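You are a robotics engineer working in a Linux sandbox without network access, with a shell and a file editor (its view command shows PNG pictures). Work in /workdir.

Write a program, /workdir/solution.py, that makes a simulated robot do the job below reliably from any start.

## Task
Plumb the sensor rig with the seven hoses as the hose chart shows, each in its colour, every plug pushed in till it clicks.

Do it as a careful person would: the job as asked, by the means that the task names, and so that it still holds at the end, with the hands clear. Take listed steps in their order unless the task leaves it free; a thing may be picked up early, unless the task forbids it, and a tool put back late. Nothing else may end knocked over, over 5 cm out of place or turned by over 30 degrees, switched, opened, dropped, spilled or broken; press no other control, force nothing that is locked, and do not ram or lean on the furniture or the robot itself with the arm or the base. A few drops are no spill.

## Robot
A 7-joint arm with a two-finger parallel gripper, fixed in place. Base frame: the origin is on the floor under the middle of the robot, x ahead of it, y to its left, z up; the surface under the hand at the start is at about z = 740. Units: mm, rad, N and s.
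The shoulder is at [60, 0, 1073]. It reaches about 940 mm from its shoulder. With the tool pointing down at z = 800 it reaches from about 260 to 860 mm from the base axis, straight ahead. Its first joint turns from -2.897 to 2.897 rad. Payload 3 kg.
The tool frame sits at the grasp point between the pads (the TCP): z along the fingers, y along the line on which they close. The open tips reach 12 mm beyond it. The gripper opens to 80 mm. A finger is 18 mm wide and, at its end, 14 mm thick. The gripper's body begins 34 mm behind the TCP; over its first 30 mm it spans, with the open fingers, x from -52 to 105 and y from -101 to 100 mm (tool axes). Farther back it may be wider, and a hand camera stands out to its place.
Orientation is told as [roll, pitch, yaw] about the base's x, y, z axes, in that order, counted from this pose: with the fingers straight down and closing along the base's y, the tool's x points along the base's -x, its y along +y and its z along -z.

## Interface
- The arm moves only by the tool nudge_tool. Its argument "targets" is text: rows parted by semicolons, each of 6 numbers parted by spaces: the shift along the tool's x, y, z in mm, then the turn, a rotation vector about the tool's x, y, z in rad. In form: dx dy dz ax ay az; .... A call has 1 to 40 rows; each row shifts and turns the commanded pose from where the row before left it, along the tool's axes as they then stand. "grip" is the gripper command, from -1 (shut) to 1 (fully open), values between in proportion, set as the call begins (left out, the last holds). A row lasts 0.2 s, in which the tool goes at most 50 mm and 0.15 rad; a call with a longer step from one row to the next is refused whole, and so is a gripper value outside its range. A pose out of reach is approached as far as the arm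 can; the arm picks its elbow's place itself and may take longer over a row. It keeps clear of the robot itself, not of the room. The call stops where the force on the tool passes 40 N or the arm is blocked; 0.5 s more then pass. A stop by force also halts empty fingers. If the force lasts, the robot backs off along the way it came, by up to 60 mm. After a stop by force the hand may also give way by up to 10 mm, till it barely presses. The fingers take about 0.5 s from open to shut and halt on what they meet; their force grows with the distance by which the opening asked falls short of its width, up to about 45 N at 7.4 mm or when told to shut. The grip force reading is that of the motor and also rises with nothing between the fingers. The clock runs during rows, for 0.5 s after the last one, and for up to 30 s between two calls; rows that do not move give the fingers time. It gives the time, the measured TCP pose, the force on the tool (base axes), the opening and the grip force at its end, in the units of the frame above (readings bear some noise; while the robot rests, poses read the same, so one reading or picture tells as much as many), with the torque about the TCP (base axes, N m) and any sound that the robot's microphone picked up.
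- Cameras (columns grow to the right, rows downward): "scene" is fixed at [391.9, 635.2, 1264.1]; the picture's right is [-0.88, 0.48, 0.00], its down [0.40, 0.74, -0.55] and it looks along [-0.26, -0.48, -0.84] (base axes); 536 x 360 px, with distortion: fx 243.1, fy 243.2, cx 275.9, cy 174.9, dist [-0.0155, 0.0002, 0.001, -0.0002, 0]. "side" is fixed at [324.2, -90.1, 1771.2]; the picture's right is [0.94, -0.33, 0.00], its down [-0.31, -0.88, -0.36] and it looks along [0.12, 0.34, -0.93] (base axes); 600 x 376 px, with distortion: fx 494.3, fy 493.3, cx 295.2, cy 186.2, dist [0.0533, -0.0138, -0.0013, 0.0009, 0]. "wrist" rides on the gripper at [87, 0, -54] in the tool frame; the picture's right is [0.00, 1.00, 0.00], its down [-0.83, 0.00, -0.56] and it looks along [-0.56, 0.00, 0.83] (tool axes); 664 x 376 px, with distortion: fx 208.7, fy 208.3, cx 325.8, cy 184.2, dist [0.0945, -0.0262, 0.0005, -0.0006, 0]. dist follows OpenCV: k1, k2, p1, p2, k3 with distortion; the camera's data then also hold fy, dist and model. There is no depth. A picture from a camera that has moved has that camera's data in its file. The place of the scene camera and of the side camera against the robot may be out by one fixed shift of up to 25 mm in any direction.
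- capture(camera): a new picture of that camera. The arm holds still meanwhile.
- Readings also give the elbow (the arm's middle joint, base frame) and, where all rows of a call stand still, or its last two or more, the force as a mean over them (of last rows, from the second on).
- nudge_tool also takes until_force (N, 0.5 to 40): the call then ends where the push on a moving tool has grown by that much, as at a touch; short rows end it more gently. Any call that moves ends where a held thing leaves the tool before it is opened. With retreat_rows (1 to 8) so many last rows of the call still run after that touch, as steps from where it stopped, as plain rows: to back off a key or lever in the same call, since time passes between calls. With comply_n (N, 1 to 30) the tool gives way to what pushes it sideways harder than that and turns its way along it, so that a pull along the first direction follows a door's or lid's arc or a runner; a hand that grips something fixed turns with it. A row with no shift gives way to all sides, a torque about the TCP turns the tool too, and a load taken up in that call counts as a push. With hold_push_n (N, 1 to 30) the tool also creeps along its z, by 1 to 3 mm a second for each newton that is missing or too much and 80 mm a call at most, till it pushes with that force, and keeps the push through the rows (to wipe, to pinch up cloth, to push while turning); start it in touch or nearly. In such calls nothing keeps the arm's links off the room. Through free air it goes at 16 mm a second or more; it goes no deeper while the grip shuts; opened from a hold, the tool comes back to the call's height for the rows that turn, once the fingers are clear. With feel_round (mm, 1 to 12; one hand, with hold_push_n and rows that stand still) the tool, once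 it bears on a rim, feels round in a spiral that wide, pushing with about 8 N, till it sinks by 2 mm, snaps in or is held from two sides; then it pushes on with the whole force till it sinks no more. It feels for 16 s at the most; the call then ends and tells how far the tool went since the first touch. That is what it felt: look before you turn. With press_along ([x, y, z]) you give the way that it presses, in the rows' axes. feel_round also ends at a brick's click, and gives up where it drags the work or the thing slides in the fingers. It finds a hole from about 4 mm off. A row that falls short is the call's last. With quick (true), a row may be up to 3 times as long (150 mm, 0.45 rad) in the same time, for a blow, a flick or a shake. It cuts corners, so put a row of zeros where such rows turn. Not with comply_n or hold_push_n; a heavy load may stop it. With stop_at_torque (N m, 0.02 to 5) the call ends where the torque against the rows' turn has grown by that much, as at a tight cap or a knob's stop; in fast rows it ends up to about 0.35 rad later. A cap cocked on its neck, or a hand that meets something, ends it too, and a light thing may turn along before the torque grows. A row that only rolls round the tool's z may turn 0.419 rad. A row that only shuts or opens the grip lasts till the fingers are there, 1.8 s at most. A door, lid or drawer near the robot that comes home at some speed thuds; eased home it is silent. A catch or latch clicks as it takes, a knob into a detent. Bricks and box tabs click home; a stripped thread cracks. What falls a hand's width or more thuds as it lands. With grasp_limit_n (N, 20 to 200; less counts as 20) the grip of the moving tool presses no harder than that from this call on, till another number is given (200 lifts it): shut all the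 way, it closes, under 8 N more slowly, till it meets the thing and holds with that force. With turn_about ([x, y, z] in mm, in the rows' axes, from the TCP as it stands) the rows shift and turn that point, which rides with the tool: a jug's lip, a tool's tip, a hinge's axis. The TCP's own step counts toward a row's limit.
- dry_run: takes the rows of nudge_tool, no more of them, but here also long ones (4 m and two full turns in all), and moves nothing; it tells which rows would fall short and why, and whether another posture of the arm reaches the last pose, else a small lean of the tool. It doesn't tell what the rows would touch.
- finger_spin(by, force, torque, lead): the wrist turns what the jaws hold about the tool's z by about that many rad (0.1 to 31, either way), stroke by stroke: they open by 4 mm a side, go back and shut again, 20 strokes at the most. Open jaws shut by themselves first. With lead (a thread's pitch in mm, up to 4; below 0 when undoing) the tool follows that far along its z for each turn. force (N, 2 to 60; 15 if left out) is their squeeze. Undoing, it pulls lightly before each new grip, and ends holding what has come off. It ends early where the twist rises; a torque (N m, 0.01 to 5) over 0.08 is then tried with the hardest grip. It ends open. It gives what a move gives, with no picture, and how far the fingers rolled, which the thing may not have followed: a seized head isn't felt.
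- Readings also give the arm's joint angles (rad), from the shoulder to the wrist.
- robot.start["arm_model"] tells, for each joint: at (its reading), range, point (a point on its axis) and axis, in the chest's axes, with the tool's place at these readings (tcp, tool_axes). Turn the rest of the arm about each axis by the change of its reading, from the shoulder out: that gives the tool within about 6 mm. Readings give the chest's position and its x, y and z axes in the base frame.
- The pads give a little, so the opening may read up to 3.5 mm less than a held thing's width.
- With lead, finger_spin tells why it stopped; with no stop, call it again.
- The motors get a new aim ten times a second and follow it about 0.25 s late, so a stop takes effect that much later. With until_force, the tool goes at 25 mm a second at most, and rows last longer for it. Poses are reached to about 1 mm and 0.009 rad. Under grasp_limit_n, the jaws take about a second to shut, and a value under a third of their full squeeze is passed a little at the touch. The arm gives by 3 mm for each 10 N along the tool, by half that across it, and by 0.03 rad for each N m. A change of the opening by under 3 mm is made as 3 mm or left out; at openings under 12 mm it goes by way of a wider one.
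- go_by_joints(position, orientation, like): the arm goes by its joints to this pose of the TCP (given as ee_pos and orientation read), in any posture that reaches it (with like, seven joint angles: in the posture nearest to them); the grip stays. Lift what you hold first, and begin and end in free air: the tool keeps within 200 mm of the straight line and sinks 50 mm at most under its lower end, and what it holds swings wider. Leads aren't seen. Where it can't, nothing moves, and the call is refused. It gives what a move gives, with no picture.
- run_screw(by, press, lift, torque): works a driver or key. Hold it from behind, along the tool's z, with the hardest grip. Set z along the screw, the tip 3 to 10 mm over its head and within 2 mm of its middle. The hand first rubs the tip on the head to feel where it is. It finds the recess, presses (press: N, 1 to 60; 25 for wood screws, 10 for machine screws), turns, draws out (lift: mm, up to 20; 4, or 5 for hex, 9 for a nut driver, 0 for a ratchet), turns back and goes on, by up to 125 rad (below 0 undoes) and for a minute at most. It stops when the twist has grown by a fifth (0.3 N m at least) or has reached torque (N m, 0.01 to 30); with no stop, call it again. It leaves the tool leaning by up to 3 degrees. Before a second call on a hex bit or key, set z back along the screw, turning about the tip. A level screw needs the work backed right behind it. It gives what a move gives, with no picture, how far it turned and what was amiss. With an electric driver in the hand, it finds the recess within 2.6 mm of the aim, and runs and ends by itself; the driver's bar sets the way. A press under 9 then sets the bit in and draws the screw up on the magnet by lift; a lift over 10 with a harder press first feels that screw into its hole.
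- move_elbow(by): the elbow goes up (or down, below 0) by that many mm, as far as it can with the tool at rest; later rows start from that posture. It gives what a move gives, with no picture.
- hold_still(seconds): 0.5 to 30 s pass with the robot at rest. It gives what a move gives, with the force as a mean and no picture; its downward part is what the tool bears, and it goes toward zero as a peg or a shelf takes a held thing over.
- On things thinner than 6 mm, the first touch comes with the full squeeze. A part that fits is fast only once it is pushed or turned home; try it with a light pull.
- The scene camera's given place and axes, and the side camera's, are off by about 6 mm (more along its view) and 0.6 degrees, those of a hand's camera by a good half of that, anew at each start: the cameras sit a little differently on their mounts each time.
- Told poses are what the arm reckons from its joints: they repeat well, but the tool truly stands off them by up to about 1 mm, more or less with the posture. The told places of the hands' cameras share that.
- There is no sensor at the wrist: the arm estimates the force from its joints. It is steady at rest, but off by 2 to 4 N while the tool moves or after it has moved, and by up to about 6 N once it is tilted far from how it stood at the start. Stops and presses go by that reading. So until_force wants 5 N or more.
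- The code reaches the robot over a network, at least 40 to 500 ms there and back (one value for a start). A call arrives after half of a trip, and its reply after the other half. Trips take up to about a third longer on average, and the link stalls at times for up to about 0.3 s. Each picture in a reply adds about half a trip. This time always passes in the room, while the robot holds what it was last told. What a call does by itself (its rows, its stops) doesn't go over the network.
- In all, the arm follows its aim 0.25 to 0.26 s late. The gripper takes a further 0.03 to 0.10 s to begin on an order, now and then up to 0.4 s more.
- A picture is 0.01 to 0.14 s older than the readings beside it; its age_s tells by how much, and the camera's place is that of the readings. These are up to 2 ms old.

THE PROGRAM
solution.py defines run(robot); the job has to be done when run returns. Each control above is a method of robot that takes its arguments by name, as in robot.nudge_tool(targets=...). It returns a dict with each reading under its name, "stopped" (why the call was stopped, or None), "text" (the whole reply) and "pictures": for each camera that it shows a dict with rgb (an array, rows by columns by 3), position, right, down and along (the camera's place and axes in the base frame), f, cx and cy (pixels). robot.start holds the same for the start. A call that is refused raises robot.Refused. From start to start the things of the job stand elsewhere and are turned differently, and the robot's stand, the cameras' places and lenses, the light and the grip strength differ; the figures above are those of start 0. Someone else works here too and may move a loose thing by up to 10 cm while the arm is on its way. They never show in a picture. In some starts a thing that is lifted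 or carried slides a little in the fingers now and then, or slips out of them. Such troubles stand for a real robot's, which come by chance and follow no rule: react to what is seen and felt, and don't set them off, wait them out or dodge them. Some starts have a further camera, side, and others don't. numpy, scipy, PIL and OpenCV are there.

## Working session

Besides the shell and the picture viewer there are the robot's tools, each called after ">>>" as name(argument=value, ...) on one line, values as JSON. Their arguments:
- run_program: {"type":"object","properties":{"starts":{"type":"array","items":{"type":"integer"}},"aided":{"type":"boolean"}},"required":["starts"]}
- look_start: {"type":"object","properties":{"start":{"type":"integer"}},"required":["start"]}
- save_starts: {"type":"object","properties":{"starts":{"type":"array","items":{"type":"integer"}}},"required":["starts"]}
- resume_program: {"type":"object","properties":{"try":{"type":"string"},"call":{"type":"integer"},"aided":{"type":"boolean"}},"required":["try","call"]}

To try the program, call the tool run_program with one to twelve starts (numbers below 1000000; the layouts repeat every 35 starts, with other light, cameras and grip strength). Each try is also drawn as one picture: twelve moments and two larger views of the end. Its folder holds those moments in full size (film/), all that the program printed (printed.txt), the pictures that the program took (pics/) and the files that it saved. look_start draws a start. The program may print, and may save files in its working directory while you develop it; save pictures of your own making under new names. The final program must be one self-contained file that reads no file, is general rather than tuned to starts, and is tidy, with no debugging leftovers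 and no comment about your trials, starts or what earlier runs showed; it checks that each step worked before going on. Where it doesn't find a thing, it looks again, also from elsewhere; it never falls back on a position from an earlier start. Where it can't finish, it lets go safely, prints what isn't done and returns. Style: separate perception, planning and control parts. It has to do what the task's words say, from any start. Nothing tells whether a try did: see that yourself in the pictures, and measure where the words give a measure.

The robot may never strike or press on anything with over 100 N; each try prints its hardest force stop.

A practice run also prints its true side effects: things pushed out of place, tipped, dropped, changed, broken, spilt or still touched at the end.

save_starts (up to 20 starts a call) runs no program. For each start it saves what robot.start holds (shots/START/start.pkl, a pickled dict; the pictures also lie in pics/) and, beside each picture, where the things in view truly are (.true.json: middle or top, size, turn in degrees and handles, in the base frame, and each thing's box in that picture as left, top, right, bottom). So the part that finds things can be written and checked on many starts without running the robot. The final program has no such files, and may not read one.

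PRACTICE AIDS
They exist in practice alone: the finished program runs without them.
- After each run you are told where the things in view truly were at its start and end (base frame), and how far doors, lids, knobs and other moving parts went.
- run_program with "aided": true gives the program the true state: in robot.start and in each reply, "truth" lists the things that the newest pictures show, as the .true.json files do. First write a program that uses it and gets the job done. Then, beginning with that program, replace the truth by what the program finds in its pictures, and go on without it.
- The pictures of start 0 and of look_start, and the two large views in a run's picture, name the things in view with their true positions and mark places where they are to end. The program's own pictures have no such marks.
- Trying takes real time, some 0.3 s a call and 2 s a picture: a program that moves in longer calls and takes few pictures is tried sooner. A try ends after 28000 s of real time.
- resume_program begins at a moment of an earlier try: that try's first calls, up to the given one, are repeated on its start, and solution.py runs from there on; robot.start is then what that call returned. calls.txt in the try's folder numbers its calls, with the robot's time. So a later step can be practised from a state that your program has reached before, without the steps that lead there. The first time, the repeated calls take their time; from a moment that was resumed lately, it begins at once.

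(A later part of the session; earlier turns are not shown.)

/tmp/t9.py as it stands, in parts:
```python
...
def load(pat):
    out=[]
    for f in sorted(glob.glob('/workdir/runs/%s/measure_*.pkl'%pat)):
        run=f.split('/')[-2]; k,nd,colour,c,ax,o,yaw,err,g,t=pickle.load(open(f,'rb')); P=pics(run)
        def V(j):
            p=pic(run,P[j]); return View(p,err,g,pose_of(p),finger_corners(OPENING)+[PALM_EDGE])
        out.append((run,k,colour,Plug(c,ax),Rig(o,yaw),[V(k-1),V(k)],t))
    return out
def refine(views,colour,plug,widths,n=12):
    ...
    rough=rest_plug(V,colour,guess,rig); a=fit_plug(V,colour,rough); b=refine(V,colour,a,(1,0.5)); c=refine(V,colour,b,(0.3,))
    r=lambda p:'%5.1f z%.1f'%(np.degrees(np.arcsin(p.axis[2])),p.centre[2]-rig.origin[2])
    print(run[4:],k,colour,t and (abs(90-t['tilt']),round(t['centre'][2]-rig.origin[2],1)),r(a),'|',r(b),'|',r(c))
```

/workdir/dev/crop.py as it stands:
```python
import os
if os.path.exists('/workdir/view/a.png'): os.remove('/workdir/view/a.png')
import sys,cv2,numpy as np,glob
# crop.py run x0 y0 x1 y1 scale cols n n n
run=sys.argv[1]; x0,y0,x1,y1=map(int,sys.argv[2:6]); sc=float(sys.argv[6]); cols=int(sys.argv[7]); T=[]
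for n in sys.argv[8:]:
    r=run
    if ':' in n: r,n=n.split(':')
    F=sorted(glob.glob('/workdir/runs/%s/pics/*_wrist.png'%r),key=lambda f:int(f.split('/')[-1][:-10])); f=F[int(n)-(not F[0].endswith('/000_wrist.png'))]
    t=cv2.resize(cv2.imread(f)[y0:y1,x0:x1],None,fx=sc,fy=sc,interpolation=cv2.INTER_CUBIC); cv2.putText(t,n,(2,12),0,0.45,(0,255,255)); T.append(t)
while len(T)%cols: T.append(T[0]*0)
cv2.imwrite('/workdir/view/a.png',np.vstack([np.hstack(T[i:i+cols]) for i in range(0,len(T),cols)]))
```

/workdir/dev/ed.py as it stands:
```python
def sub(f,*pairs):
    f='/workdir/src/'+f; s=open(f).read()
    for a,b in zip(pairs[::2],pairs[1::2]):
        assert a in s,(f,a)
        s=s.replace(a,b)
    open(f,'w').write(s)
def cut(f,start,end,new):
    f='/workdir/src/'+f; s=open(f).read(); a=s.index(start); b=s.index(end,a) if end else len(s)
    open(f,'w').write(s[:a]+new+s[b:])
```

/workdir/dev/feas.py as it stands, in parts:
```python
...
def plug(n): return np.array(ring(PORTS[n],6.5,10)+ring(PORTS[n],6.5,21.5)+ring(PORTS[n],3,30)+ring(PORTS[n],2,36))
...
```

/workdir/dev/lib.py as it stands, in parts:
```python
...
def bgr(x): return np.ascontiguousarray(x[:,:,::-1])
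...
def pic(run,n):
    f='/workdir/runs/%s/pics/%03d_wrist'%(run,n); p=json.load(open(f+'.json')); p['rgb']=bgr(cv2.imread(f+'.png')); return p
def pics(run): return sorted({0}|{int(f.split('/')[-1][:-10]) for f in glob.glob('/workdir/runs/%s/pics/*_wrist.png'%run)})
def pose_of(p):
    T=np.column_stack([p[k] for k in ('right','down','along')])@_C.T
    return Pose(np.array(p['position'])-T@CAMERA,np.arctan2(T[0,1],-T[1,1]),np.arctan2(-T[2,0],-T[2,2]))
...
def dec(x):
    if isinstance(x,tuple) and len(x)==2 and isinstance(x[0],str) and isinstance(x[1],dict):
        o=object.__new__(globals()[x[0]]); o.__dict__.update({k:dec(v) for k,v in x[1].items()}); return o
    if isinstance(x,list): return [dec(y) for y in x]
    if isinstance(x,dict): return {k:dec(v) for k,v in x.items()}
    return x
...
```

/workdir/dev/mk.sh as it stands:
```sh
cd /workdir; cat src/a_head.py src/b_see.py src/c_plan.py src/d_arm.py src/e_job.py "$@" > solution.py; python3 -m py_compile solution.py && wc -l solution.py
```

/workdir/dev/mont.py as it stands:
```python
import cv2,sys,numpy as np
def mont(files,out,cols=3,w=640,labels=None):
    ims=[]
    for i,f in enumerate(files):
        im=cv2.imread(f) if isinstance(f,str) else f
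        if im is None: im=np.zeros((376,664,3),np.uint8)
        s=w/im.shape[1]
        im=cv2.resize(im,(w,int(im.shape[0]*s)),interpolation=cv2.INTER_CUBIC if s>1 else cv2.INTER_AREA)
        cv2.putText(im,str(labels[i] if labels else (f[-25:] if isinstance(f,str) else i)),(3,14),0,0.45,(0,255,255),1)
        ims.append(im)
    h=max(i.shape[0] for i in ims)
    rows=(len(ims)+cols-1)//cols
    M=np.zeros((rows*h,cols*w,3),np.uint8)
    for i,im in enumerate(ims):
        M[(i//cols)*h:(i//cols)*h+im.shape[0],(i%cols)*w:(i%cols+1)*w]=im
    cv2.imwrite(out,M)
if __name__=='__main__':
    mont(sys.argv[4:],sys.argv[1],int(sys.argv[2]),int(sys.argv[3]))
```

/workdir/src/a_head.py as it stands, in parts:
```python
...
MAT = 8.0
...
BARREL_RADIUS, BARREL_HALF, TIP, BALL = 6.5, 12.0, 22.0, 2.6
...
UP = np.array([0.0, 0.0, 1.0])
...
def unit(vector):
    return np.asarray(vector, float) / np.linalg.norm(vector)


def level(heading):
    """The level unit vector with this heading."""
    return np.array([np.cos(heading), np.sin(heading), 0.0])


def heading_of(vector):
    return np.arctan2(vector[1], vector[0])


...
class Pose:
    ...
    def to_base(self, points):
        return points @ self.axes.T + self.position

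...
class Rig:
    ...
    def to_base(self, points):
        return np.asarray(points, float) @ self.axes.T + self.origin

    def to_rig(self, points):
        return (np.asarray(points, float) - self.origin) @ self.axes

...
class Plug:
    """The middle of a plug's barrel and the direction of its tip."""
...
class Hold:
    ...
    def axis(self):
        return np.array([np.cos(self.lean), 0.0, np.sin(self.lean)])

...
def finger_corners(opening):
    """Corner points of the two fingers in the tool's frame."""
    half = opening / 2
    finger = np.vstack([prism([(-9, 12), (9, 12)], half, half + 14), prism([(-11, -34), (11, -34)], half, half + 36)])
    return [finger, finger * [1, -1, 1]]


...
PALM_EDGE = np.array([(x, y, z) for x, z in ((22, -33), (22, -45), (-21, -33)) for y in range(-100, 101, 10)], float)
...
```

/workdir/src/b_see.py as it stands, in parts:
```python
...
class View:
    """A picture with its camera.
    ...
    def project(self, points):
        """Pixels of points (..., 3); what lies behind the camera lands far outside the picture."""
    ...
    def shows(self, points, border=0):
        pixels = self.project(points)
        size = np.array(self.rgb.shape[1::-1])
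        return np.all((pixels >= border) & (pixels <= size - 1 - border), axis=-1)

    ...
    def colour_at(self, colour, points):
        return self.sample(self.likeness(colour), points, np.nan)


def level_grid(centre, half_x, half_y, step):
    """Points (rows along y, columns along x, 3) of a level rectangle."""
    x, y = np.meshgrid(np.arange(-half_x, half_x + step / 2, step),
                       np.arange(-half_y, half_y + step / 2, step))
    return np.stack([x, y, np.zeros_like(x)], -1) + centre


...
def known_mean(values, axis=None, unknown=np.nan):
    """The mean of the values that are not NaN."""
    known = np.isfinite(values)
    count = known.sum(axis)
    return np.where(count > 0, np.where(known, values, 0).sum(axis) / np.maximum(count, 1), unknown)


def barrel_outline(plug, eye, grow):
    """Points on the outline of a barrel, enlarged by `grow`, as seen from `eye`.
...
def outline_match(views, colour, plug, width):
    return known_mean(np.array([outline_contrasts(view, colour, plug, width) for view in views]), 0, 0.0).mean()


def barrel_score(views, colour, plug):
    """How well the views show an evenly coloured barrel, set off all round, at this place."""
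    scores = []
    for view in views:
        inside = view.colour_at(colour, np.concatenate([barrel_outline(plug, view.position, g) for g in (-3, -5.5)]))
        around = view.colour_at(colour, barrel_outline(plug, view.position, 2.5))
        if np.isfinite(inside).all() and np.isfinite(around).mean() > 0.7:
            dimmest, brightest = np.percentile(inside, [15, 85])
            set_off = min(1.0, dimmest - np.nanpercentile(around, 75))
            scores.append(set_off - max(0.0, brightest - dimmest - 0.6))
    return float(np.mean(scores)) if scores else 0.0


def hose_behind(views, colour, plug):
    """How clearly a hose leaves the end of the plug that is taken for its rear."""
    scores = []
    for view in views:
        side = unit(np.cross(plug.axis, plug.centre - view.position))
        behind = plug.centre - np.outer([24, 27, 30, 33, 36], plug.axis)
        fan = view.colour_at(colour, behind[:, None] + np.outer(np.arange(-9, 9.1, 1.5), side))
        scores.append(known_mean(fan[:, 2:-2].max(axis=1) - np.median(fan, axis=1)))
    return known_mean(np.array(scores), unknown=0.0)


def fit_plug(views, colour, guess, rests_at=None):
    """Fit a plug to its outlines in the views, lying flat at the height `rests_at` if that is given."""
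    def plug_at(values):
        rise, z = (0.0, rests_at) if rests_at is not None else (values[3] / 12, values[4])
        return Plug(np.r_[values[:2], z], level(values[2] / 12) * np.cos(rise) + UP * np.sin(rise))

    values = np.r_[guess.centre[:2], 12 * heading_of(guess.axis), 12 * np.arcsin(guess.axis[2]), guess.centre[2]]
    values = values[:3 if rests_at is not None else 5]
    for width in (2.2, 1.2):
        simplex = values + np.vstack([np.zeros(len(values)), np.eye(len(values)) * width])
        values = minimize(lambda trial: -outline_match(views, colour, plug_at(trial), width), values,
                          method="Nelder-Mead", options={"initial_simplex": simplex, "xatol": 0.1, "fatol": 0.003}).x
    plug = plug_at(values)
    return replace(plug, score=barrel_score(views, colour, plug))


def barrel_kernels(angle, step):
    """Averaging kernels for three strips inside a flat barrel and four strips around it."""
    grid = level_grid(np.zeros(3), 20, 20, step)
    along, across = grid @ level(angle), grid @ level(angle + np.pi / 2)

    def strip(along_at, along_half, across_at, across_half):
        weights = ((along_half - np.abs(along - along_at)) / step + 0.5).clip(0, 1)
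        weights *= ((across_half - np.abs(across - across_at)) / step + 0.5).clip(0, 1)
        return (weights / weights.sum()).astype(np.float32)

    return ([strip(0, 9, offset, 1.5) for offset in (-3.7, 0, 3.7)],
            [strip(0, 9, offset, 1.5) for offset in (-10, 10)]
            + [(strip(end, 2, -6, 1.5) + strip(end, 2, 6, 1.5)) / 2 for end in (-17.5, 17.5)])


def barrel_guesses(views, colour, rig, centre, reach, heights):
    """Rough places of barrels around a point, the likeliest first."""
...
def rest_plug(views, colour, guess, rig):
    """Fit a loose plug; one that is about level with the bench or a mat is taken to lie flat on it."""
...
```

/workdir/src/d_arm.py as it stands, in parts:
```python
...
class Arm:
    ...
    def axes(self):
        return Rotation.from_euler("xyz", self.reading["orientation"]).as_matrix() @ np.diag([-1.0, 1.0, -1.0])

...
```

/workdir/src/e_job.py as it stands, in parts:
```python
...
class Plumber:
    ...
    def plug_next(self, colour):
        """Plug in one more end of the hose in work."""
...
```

View /workdir/view/a.png

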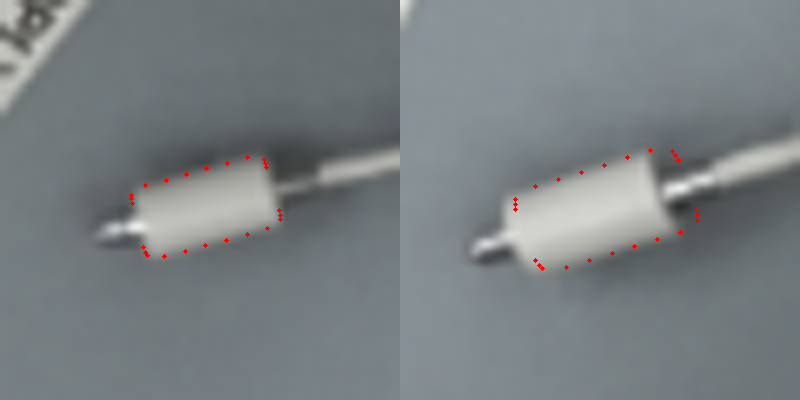

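```bash
cd /workdir; ls runs/025_start2/pics | head -8; ls dev /tmp/*.py; ls runs | tr '\n' ' '; du -sh runs; df -h . | tail -1; grep -n loose_plugs runs/025_start2/log.txt | cut -c1-250 | head -30
```

```text
000_scene.json
000_scene.png
000_side.json
000_side.png
000_wrist.json
000_wrist.png
005_wrist.json
005_wrist.png
/tmp/e.py
/tmp/e1.py
/tmp/e2.py
/tmp/e9.py
/tmp/go.py
/tmp/go1.py
/tmp/only.py
/tmp/t1.py
/tmp/t10.py
/tmp/t11.py
/tmp/t12.py
/tmp/t13.py
/tmp/t2.py
/tmp/t3.py
/tmp/t4.py
/tmp/t5.py
/tmp/t6.py
/tmp/t7.py
/tmp/t8.py
/tmp/t9.py

dev:
base.py
camlib.py
crop.py
e1.py
e2.py
e3.py
e4.py
e5.py
e6.py
e7.py
e8.py
ed.py
feas.py
findrig.py
fitrig.py
fitrig2.py
kin.py
lg.sh
lib.py
mk.sh
mont.py
reach.py
res.py
rig0.npz
rig1.npz
rigs.pkl
sm.py
sm.sh
surround.py
t_det.py
wire.py
wire2.py
worlds.pkl
003_start0 004_start0 005_start0 006_start0 007_start0 008_start0 009_start0 010_start0 011_start10 011_start12 011_start19 011_start22 011_start26 011_start29 011_start33 011_start5 012_start0 012_start5 013_start0 014_start0 015_start0 015_start12 015_start19 015_start5 016_start0 016_start10 016_start12 016_start19 016_start5 017_start12 018_start12 019_start1 019_start10 019_start19 019_start2 019_start22 019_start26 019_start29 019_start3 019_start32 019_start4 019_start6 019_start7 020_start10 021_start10 022_start10 023_start10 024_start10 025_start2 025_start26 1.4G	runs
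/dev/vda        252G  2.8G   79G   4% /
8:  25.0 loose_plugs  -> [Plug([-17 179  14] h271 r-0 s0.70) Plug([ 21 179  14] h271 r-0 s0.75)]
9:  25.0 loose_plugs  -> [Plug([-88 179  14] h271 r-0 s0.67) Plug([-50 179  14] h272 r-0 s0.67)]
10:  25.0 loose_plugs  -> [Plug([ 55 180  14] h272 r-0 s0.68) Plug([ 93 181  14] h271 r-0 s0.70)]
11:  25.0 loose_plugs  -> [Plug([165 181  14] h268 r-0 s0.59)]
15:  45.8 loose_plugs  -> [Plug([  53 -295   14] h92 r0 s1.00) Plug([ 105 -292   14] h94 r0 s1.00) Plug([  15 -298   14] h94 r0 s0.94) Plug([ -37 -301   14] h94 r0 s0.95) Plug([ -75 -304   14] h93 r0 s0.76)]
20:  59.3 loose_plugs  -> [Plug([ 106 -293   14] h93 r0 s1.00) Plug([  54 -297   14] h94 r0 s1.00) Plug([  16 -299   14] h93 r0 s1.00) Plug([ 145 -290   14] h91 r0 s0.88) Plug([ -36 -303   14] h94 r0 s0.81) Plug([ -75 -305   14] h94 r0 s0.66)]
46: 166.2 loose_plugs  -> [Plug([ 107 -290   14] h95 r0 s1.00) Plug([ 146 -287   14] h95 r0 s1.00) Plug([  68 -375   14] h254 r-0 s0.98) Plug([ -73 -301   14] h92 r0 s0.97) Plug([ -35 -299   14] h93 r0 s0.68)]
66: 248.2 loose_plugs  -> [Plug([ -34 -298   14] h91 r0 s0.96) Plug([ -72 -301   14] h91 r0 s0.84) Plug([ 109 -289   14] h88 r0 s0.69)]
86: 330.1 loose_plugs  -> []
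90: 339.1 loose_plugs  -> [Plug([40 57 43] h180 r31 s0.82)]
105: 381.6 loose_plugs  -> []
109: 391.6 loose_plugs  -> []
113: 406.6 loose_plugs  -> [Plug([ -64 -366   14] h243 r-0 s0.71) Plug([ 108 -289   14] h93 r0 s0.81) Plug([ 146 -286   14] h94 r0 s0.73)]
133: 487.9 loose_plugs  -> [Plug([ 55 179  14] h272 r-0 s0.76) Plug([ 93 179  14] h270 r-0 s0.75)]
155: 579.8 loose_plugs  -> [Plug([ -66 -357   14] h263 r-0 s0.77)]
176: 660.3 loose_plugs  -> [Plug([-89 180  14] h272 r-0 s0.76) Plug([-50 181  14] h271 r-0 s0.75)]
199: 759.9 loose_plugs  -> [Plug([ -73 -355   14] h247 r-0 s0.78)]
```

```bash
cd /workdir; cat dev/t_det.py src/x_collect.py; ls runs/011_start10 | head -20; grep -B3 -h loose_plugs runs/019_start3/log.txt | cut -c1-120 | head -24
```

```text
exec(open('/workdir/dev/lib.py').read())
np.set_printoptions(precision=1,suppress=True,linewidth=200)
def covers(p,w=28):
    R=np.column_stack([p[k] for k in ('right','down','along')]); C=np.column_stack([[0,1,0],[-0.83,0,-0.56],[-0.56,0,0.83]]); C/=np.linalg.norm(C,axis=0)
    T=R@C.T; t=np.array(p['position'])-T@[87,0,-54]
    return [c@T.T+t for c in finger_corners(w)+[np.array([(x,y,z) for x,z in ((22,-33),(22,-45),(-21,-33)) for y in range(-100,101,10)],float)]]
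for s in (5,10,12,19,26,29,33,22):
    L=pickle.load(open(f'/workdir/runs/011_start{s}/log.pkl','rb')); rig=Rig(*L['rig']); e=L['e']
    g=colour_gains([View(p,e) for p in L['cal']],rig)
    M=[View(p,e,g,covers(p)) for p in L['mats']]
    if s==10: cv2.imwrite('view/a.png',np.hstack([np.nan_to_num((M[2].likeness('white')-12)*60),np.nan_to_num(M[1].likeness('green')*200,nan=100)]))
    T=[t for t in L['truth'] if 'plug' in t['name']]
    for col in ('red','yellow','blue','green','white'):
        vs=M[2:] if col=='white' else M[:2]; t=time.process_time()
        G=barrel_guesses(vs,col,rig,rig.to_base((0,-330 if col=='white' else 190,0)),190,[754.5]); t1=time.process_time()
        out=[]
        for gs in G:
            p=fit_plug(vs,col,gs,754.5); P=[np.array(t['centre']) for t in T if t['name'].startswith(col)]
            d=min([p.centre+p.axis-q for q in P],key=np.linalg.norm) if P else np.zeros(3)
            if p.score>0.1 or 'X' not in ('X' if np.linalg.norm(d)>6 else '') and P: out.append('%.2f/%.2f/%.2f%s%s'%(gs.score,p.score,hose_behind(vs,col,p),'' if p.axis@(rig.origin-p.centre)>0 else 'REV','X%s'%rig.to_rig(p.centre)[:2].round() if np.linalg.norm(d)>6 else '(%.1f,%.1f)'%(d@p.axis,np.cross(p.axis,d)[2]) if P else ''))
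        print(s,col,'%.1f %.1f'%(t1-t,time.process_time()-t1),*out)
import pickle, time
CAMERA=np.array([87.,0,-54]); ALONG=np.array([-0.56,0,0.83])
def viewing(point,heading,tilt,distance): return Pose.placing(CAMERA+ALONG*distance,point,heading,tilt)
def run(robot):
    arm=Arm(robot); t=time.process_time()
    found=[find_rig(View(p)) for p in robot.start['pictures'].values()]
    print([(round(s,1),r.origin,round(np.degrees(r.yaw))) for s,r in found],time.process_time()-t)
    rig=max(found,key=lambda f:f[0])[1]
    mid=rig.to_base((20,-65,55)); views=[]; log={}
    for h,t,d in ((100,-30,270),(180,-10,230),(265,10,260),(265,-35,230)):
        pose=viewing(mid,rig.yaw+deg(h),deg(t),d)
        if h==100:
            r=robot.dry_run(targets=arm._text(arm._rows([pose],400,1.5))); print({k:v for k,v in r.items()})
            r=robot.dry_run(targets=arm._text(arm._rows([pose,pose.shifted(np.array([500,0,0]))],200,1.5))); print({k:v for k,v in r.items()})
            arm.move(pose.at_height(max(arm.pose.position[2],1000)),grip=-0.3)
        arm.move(pose); print(pose.position.round(),(arm.pose.position-pose.position).round(1),arm.reading['joint angles'],arm.reading['time_s'])
        views.append(arm.look())
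    t=time.process_time()
    rig,e,n=fit_rig(views,rig,np.zeros(6),True); print(rig,e.round(4),n,time.process_time()-t); arm.camera_error=e
    log['rig']=(rig.origin,rig.yaw); log['e']=e; log['cal']=[v.picture for v in views]; log['mats']=[]
    for l,h in ((190,265),(-330,180)):
        for f,hh,t in ((-40,h,-20),(70,h,-34)):
            pose=viewing(rig.to_base((f,l,14)),rig.yaw+deg(hh),deg(t),300); arm.move(pose); log['mats'].append(arm.look().picture)
            print(pose.position.round(),(arm.pose.position-pose.position).round(1),arm.reading['stopped'])
    log['truth']=arm.reading.get('truth')
    pickle.dump(log,open('log.pkl','wb'))
    pose=viewing(rig.to_base((0,-100,14)),rig.yaw+deg(250),deg(0),300); arm.move(pose); cmd=arm.pose.position
    for d in ((0,0,-20),(0,0,0),(0,0,-10),(0,0.5,0),(0,0.5,0),(0,0.5,0),(0,-0.5,0),(0,-0.5,0),(0,0,-5),(10,0,0),(0,0,0),(0,0,30)):
        arm.shift(np.array(d,float)); cmd=cmd+d; print(d,(arm.pose.position-cmd).round(1),arm.force)
calls.txt
film
film.png
log.pkl
pics
printed.txt
solution.py
  20.3    pic 5
  23.1    pic 6
  25.8    pic 7
  25.8 loose_plugs  -> [Plug([ 19 204  14] h262 r-0 s0.98) Plug([-19 210  14] h261 r-0 s0.89)]
  25.8 loose_plugs  -> [Plug([-89 222  14] h261 r-0 s0.93) Plug([-52 216  14] h261 r-0 s0.92)]
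  25.8 loose_plugs  -> [Plug([ 53 198  14] h262 r-0 s0.85) Plug([ 90 192  14] h262 r-0 s0.85)]
  25.8 loose_plugs  -> [Plug([124 187  14] h260 r-0 s0.83) Plug([162 181  14] h261 r-0 s0.84)]
  45.5    pic 8
  47.5    pic 9
  50.2    pic 10
  50.2 loose_plugs  -> [Plug([  37 -314   14] h82 r0 s1.00) Plug([  75 -318   14] h83 r0 s1.00) Plug([ -52 -304   14] h8
  50.2 >> plug_next [white] call 31 q [-0.6  0.7 -0.1  1.3  0.   1.3 -0.1] skew 0.04
  61.9    pic 11
  64.5    pic 12
  64.5 loose_plugs  -> [Plug([  38 -313   14] h84 r0 s1.00) Plug([  80 -320    6] h85 r0 s1.00) Plug([ -52 -304   14] h8
--
 141.0 >> plug_next [white] call 74 q [-0.   0.5 -0.2  1.9 -0.4  0.5  1. ] skew 0.12
 143.3    pic 17
 146.0    pic 18
 146.0 loose_plugs  -> [Plug([  76 -317   14] h82 r0 s1.00) Plug([-143 -294   14] h84 r0 s1.00) Plug([  15 -332   14] h2
--
 215.9 >> plug_next [white] call 118 q [-0.   0.4 -0.1  2.  -0.3  0.5  0.8] skew 0.07
 220.8    pic 23
 223.4    pic 24
```

```bash
cd /workdir; cat > /tmp/t14.py <<'E'
exec(open('/workdir/dev/lib.py').read())
import re
def barrel_score2(views, colour, plug):
    slips = level_grid(np.zeros(3), 2.4, 2.4, 1.2).reshape(-1, 1, 3)
    scores = []
    for view in views:
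        inside, around = (view.colour_at(colour, slips + np.concatenate([barrel_outline(plug, view.position, grow) for grow in grows]).reshape(-1, 3))
                          for grows in ((-3, -5.5), (2.5,)))
        seen = np.isfinite(inside).all(axis=1) & (np.isfinite(around).mean(axis=1) > 0.7)
        if seen.mean() > 0.5:
            dimmest, brightest = np.percentile(inside[seen], [15, 85], axis=1)
            set_off = np.minimum(1.0, dimmest - np.nanpercentile(around[seen], 75, axis=1))
            scores.append(np.max(set_off - np.maximum(0.0, brightest - dimmest - 0.6)))
    return float(np.mean(scores)) if scores else 0.0
out=[]
for d in sorted(glob.glob('/workdir/runs/019_*')+glob.glob('/workdir/runs/025_*')):
    run=d.split('/')[-1]; P=pics(run); S=sorted(glob.glob(d+'/state_*plug_next.pkl')); s=dec(pickle.load(open(S[0],'rb'))); rig=s['st']['rig']
    def V(j):
        p=pic(run,P[j]); return View(p,s['error'],s['gains'],pose_of(p),finger_corners(27)+[PALM_EDGE])
    jobs=[([5,6,7],c,rig.to_base((0,200,8)),230,False) for c in ('red','yellow','blue','green')]+[([8,9,10],'white',rig.to_base((0,-320,8)),230,False)]
    ks=[];col=None;n=0
    for l in open(d+'/log.txt'):
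        w=l.split()
        if len(w)<2: continue
        if w[1]=='pic': ks.append(int(w[2])); continue
        if 'plug_next [' in l: col=re.search(r'\[(\w+)\]',l)[1]
        if w[1]=='loose_plugs' and col=='white' and len(ks)>=2 and n<5:
            ks=ks[-3:]; n+=1
            v=V(ks[-1]); c=np.mean([(lambda v:v.position+v.axes[:,2]*280)(V(k)) for k in ks],axis=0); c[2]=748
            jobs.append((ks,col,c,130 if len(ks)==2 else 200,abs(rig.to_rig(c)[1]+60)<100))
        if w[1] not in('elbow','dry'): ks=[]
    for ks,col,c,reach,on in jobs:
        views=[V(k) for k in ks]
        for g in barrel_guesses(views,col,rig,c,reach,rig.origin[2]+BARREL_RADIUS+MAT*np.arange(9 if on else 2)):
            p=rest_plug(views,col,g,rig); hb=max(hose_behind(views,col,replace(p,axis=a)) for a in(p.axis,-p.axis)); s2=barrel_score2(views,col,p)
            if s2>0.25:
                v=max(views,key=lambda v:v.shows(p.centre[None],20)[0]-np.linalg.norm(v.position-p.centre)/1000); u=v.project(p.centre[None])[0]
                out.append((run,ks,col,rig.to_rig(p.centre),g.score,p.score,s2,hb,cv2.getRectSubPix(bgr(v.rgb),(44,44),tuple(map(float,u)))))
pickle.dump(out,open('/tmp/det.pkl','wb')); print(len(out))
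E
time python3 /tmp/t14.py; cat > /tmp/t15.py <<'E'
import pickle,cv2,numpy as np
D=pickle.load(open('/tmp/det.pkl','rb')); D=[d for d in D if d[6]<0.72 or d[5]<0.55 or (d[2]=='white' and d[7]<0.5) or abs(d[3][1]+60)<150]; D.sort(key=lambda d:d[6]); print(len(D)); T=[]
for d in D[:96]:
    t=cv2.resize(d[8],None,fx=2.2,fy=2.2,interpolation=cv2.INTER_CUBIC); cv2.putText(t,'%.2f %.2f'%(d[5],d[6]),(1,10),0,0.38,(0,255,255)); cv2.putText(t,'g%.1f h%.1f %s'%(d[4],d[7],d[2][0]),(1,92),0,0.36,(0,0,255)); T.append(t)
while len(T)%12: T.append(T[0]*0)
cv2.imwrite('/workdir/view/a.png',np.vstack([np.hstack(T[i:i+12]) for i in range(0,len(T),12)]))
E
python3 /tmp/t15.py
```

```text
535
46
real	6m19.456s
user	6m18.352s
sys	0m0.988s
```

View /workdir/view/a.png

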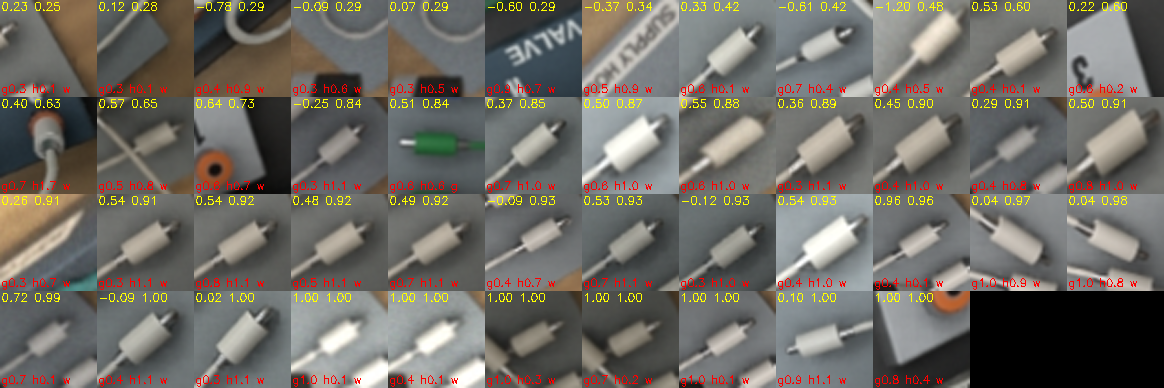

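```bash
cd /workdir; cat > /tmp/t15.py <<'E'
import pickle,cv2,numpy as np
D=pickle.load(open('/tmp/det.pkl','rb')); D=[d for d in D if d[6]>0.4 and d[2]=='white' and (d[7]<0.5 or d[6]<0.7)]
for d in D: print(d[0],d[1],d[3].round(),np.round(d[4:8],2))
E
python3 /tmp/t15.py
```

```text
019_start1 [8, 9, 10] [-170. -265.    6.] [0.56 0.33 0.42 0.1 ]
019_start19 [23, 24] [  47. -276.   14.] [1.   1.   1.   0.11]
019_start19 [23, 24] [  46. -276.   14.] [0.38 1.   1.   0.12]
019_start3 [29, 30] [  37. -311.   14.] [1.   1.   1.   0.26]
019_start3 [29, 30] [  37. -312.   14.] [0.68 1.   1.   0.24]
019_start3 [29, 30] [  80. -327.    6.] [0.49 0.57 0.65 0.76]
019_start32 [23, 24] [  95. -316.   14.] [1.   1.   1.   0.12]
019_start32 [23, 24] [ 102. -318.    6.] [0.36 0.96 0.96 0.1 ]
019_start6 [23, 24] [  99. -284.   14.] [0.75 0.72 0.99 0.11]
019_start7 [17, 18] [ -68. -299.   14.] [ 0.37 -1.2   0.48  0.45]
025_start2 [38, 39, 40] [ 42. -53.  43.] [0.79 1.   1.   0.38]
025_start2 [38, 39, 40] [ 111. -140.   65.] [0.71 0.4  0.63 1.66]
025_start2 [38, 39, 40] [ 114. -302.    6.] [ 0.66 -0.61  0.42  0.38]
025_start2 [38, 39, 40] [-48.  49.  67.] [0.64 0.22 0.6  0.17]
025_start26 [11, 12] [-137. -259.    6.] [0.44 0.53 0.6  0.11]
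```

```bash
cd /workdir; python3 dev/crop.py 019_start19 130 40 530 330 0.9 3 23 24 019_start32:23 019_start32:24 019_start6:23 019_start6:24
```

```text
(no output)
```

View /workdir/view/a.png

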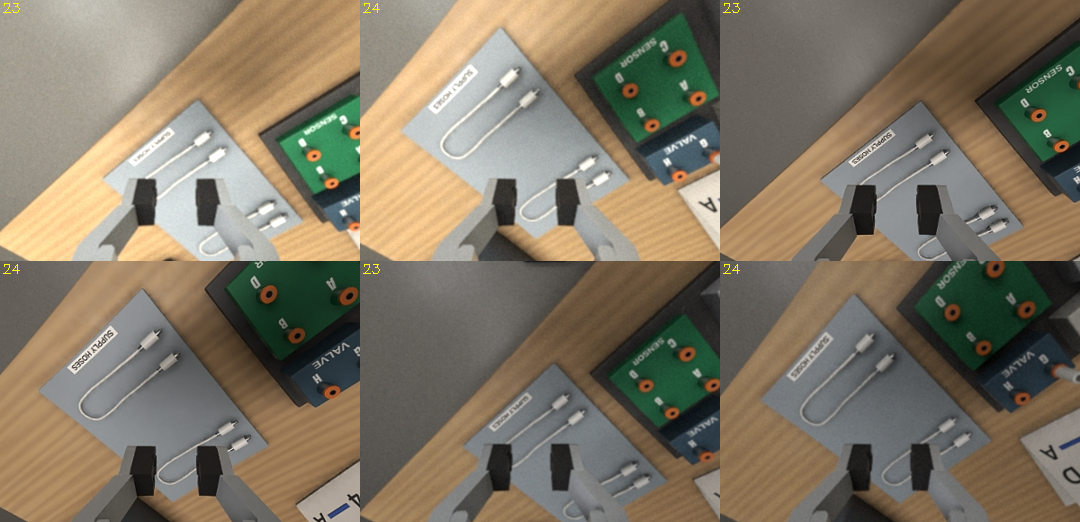

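```bash
cd /workdir; cp -r src src_025; cat > /tmp/e.py <<'E'
exec(open('/workdir/dev/ed.py').read())
cut('b_see.py','def barrel_score','def barrel_kernels','''def barrel_score(views, colour, plug):
    """How well the views, which may disagree a little, show an evenly coloured barrel at this place."""
    slips = level_grid(np.zeros(3), 2.4, 2.4, 1.2).reshape(-1, 1, 3)
    scores = []
    for view in views:
        core, inside, around = (view.colour_at(colour, slips + barrel_outline(plug, view.position, grow).reshape(-1, 3))
                                for grow in (-5.5, -3, 2.5))
        inside = np.hstack([core, inside])
        seen = np.isfinite(inside).all(axis=1) & (np.isfinite(around).mean(axis=1) > 0.7)
        if seen.mean() > 0.5:
            dimmest, brightest = np.percentile(inside[seen], [15, 85], axis=1)
            set_off = np.minimum(1.0, dimmest - np.nanpercentile(around[seen], 75, axis=1))
            scores.append(np.max(set_off - (brightest - dimmest - 0.6).clip(0)))
    return float(np.mean(scores)) if scores else 0.0


def hose_behind(views, colour, plug):
    """How clearly a hose leaves the end of the plug that is taken for its rear; middling if that is hidden."""
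    scores = []
    for view in views:
        side = unit(np.cross(plug.axis, plug.centre - view.position))
        behind = plug.centre - np.outer([24, 27, 30, 33, 36], plug.axis)
        fan = view.colour_at(colour, behind[:, None] + np.outer(np.arange(-9, 9.1, 1.5), side))
        scores.append(known_mean(fan[:, 2:-2].max(axis=1) - np.median(fan, axis=1)))
    return known_mean(np.array(scores), unknown=0.5)


def fit_plug(views, colour, guess, rests_at=None, widths=(2.2, 1.2)):
    """Fit a plug to its outlines in the views, lying flat at the height `rests_at` if that is given."""
    def plug_at(values):
        rise, z = (0.0, rests_at) if rests_at is not None else (values[3] / 12, values[4])
        return Plug(np.r_[values[:2], z], level(values[2] / 12) * np.cos(rise) + UP * np.sin(rise))

    values = np.r_[guess.centre[:2], 12 * heading_of(guess.axis), 12 * np.arcsin(guess.axis[2]), guess.centre[2]]
    values = values[:3 if rests_at is not None else 5]
    for width in widths:
        simplex = values + np.vstack([np.zeros(len(values)), np.eye(len(values)) * max(width, 0.8)])
        options = {"initial_simplex": simplex, "xatol": 0.06 * width, "fatol": 0.002 * width ** 2}
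        values = minimize(lambda trial: -outline_match(views, colour, plug_at(trial), width), values,
                          method="Nelder-Mead", options=options).x
    return plug_at(values)


''')
E
python3 /tmp/e.py; cat > /tmp/t16.py <<'E'
__name__='x'
exec(open('/tmp/t9.py').read())
D=load('025_*')
for run,k,colour,guess,rig,V,t in D:
    if run.endswith('26') and 30<k<66: continue
    rough=rest_plug(V,colour,guess,rig); a=fit_plug(V,colour,rough); b=refine(V,colour,a,(1,0.5)); c=fit_plug(V,colour,rough,widths=(2.2,1.2,0.8,0.5))
    r=lambda p:'%5.1f z%.1f'%(np.degrees(np.arcsin(p.axis[2])),p.centre[2]-rig.origin[2])
    print(run[4:],k,colour,t and (abs(90-t['tilt']),round(t['centre'][2]-rig.origin[2],1)),r(a),'|',r(b),'|',r(c), '%.2f %.2f %.2f'%(barrel_score(V,colour,b),hose_behind(V,colour,b),hose_behind(V,colour,replace(b,axis=-b.axis))))
E
python3 /tmp/t16.py; python3 - <<'E'
import pickle,numpy as np
D=pickle.load(open('/tmp/det.pkl','rb')); print(np.sort([d[7] for d in D if d[2]=='white' and d[6]>0.8]).round(2)[:30]); print(np.sort([d[6] for d in D if d[2]!='white']).round(2)[:20]); print(np.sort([d[7] for d in D if d[2]!='white']).round(2)[:20])
E
```

```text
start2 14 white (0, np.float64(15.3))  -8.5 z16.4 | -10.2 z17.2 |  -8.8 z16.7 1.00 1.23 0.12
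start2 23 white (0, np.float64(16.3))   1.5 z14.3 |   0.8 z14.5 |   3.0 z14.5 1.00 1.19 0.02
start2 31 white (0, np.float64(15.3))  -1.2 z16.2 |  -0.3 z17.2 |  -0.7 z17.2 1.00 1.29 0.12
start2 42 white None   7.3 z38.0 |  -0.4 z39.0 |   3.1 z39.1 0.93 0.12 0.03
start2 55 white (2, np.float64(16.3))   3.6 z13.6 |   2.1 z13.8 |   2.9 z13.9 1.00 1.21 0.02
start2 63 blue None  -0.5 z16.9 |   1.6 z16.8 |   2.9 z16.9 1.00 1.05 0.00
start2 71 blue None   4.0 z13.4 |   3.0 z13.1 |   3.2 z13.2 0.95 1.01 0.00
start2 79 yellow (0, np.float64(15.3))   5.8 z14.0 |  -1.2 z13.8 |  -1.0 z14.0 1.00 1.04 0.00
start2 87 yellow (0, np.float64(16.3))   7.0 z13.4 |  -0.8 z13.5 |  -2.0 z13.5 0.97 0.99 0.00
start26 14 white (0, np.float64(13.9))  12.0 z16.6 |   1.9 z16.7 |   7.1 z16.2 1.00 1.11 0.13
start26 23 white (0, np.float64(6.9))   3.4 z8.6 |   0.4 z8.4 |   0.6 z8.2 1.00 1.84 0.08
start26 30 white (0, np.float64(6.9))  -2.6 z8.4 |   0.8 z7.9 |   1.8 z7.8 1.00 1.83 0.08
start26 69 white (0, np.float64(14.9))  -1.6 z15.4 |   0.4 z15.7 |   0.7 z15.7 0.72 1.10 0.07
start26 77 white (0, np.float64(14.9))  -0.3 z15.4 |   1.3 z15.3 |   1.4 z15.3 1.00 1.28 0.02
start26 85 blue None   0.6 z16.1 |   0.5 z15.8 |   1.2 z15.7 1.00 1.04 0.00
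start26 93 blue None   1.2 z15.9 |   0.8 z15.7 |   1.5 z15.8 0.88 0.98 0.00
[0.1  0.11 0.11 0.12 0.12 0.24 0.26 0.38 0.66 0.66 0.66 0.66 0.67 0.68
 0.69 0.69 0.69 0.71 0.72 0.73 0.75 0.75 0.76 0.76 0.76 0.77 0.77 0.77
 0.77 0.77]
[0.79 0.79 0.83 0.83 0.83 0.83 0.83 0.84 0.85 0.85 0.85 0.85 0.85 0.85
 0.86 0.86 0.86 0.86 0.86 0.86]
[0.52 0.53 0.55 0.59 0.59 0.6  0.6  0.62 0.63 0.63 0.63 0.63 0.65 0.65
 0.65 0.65 0.65 0.65 0.65 0.66]
```

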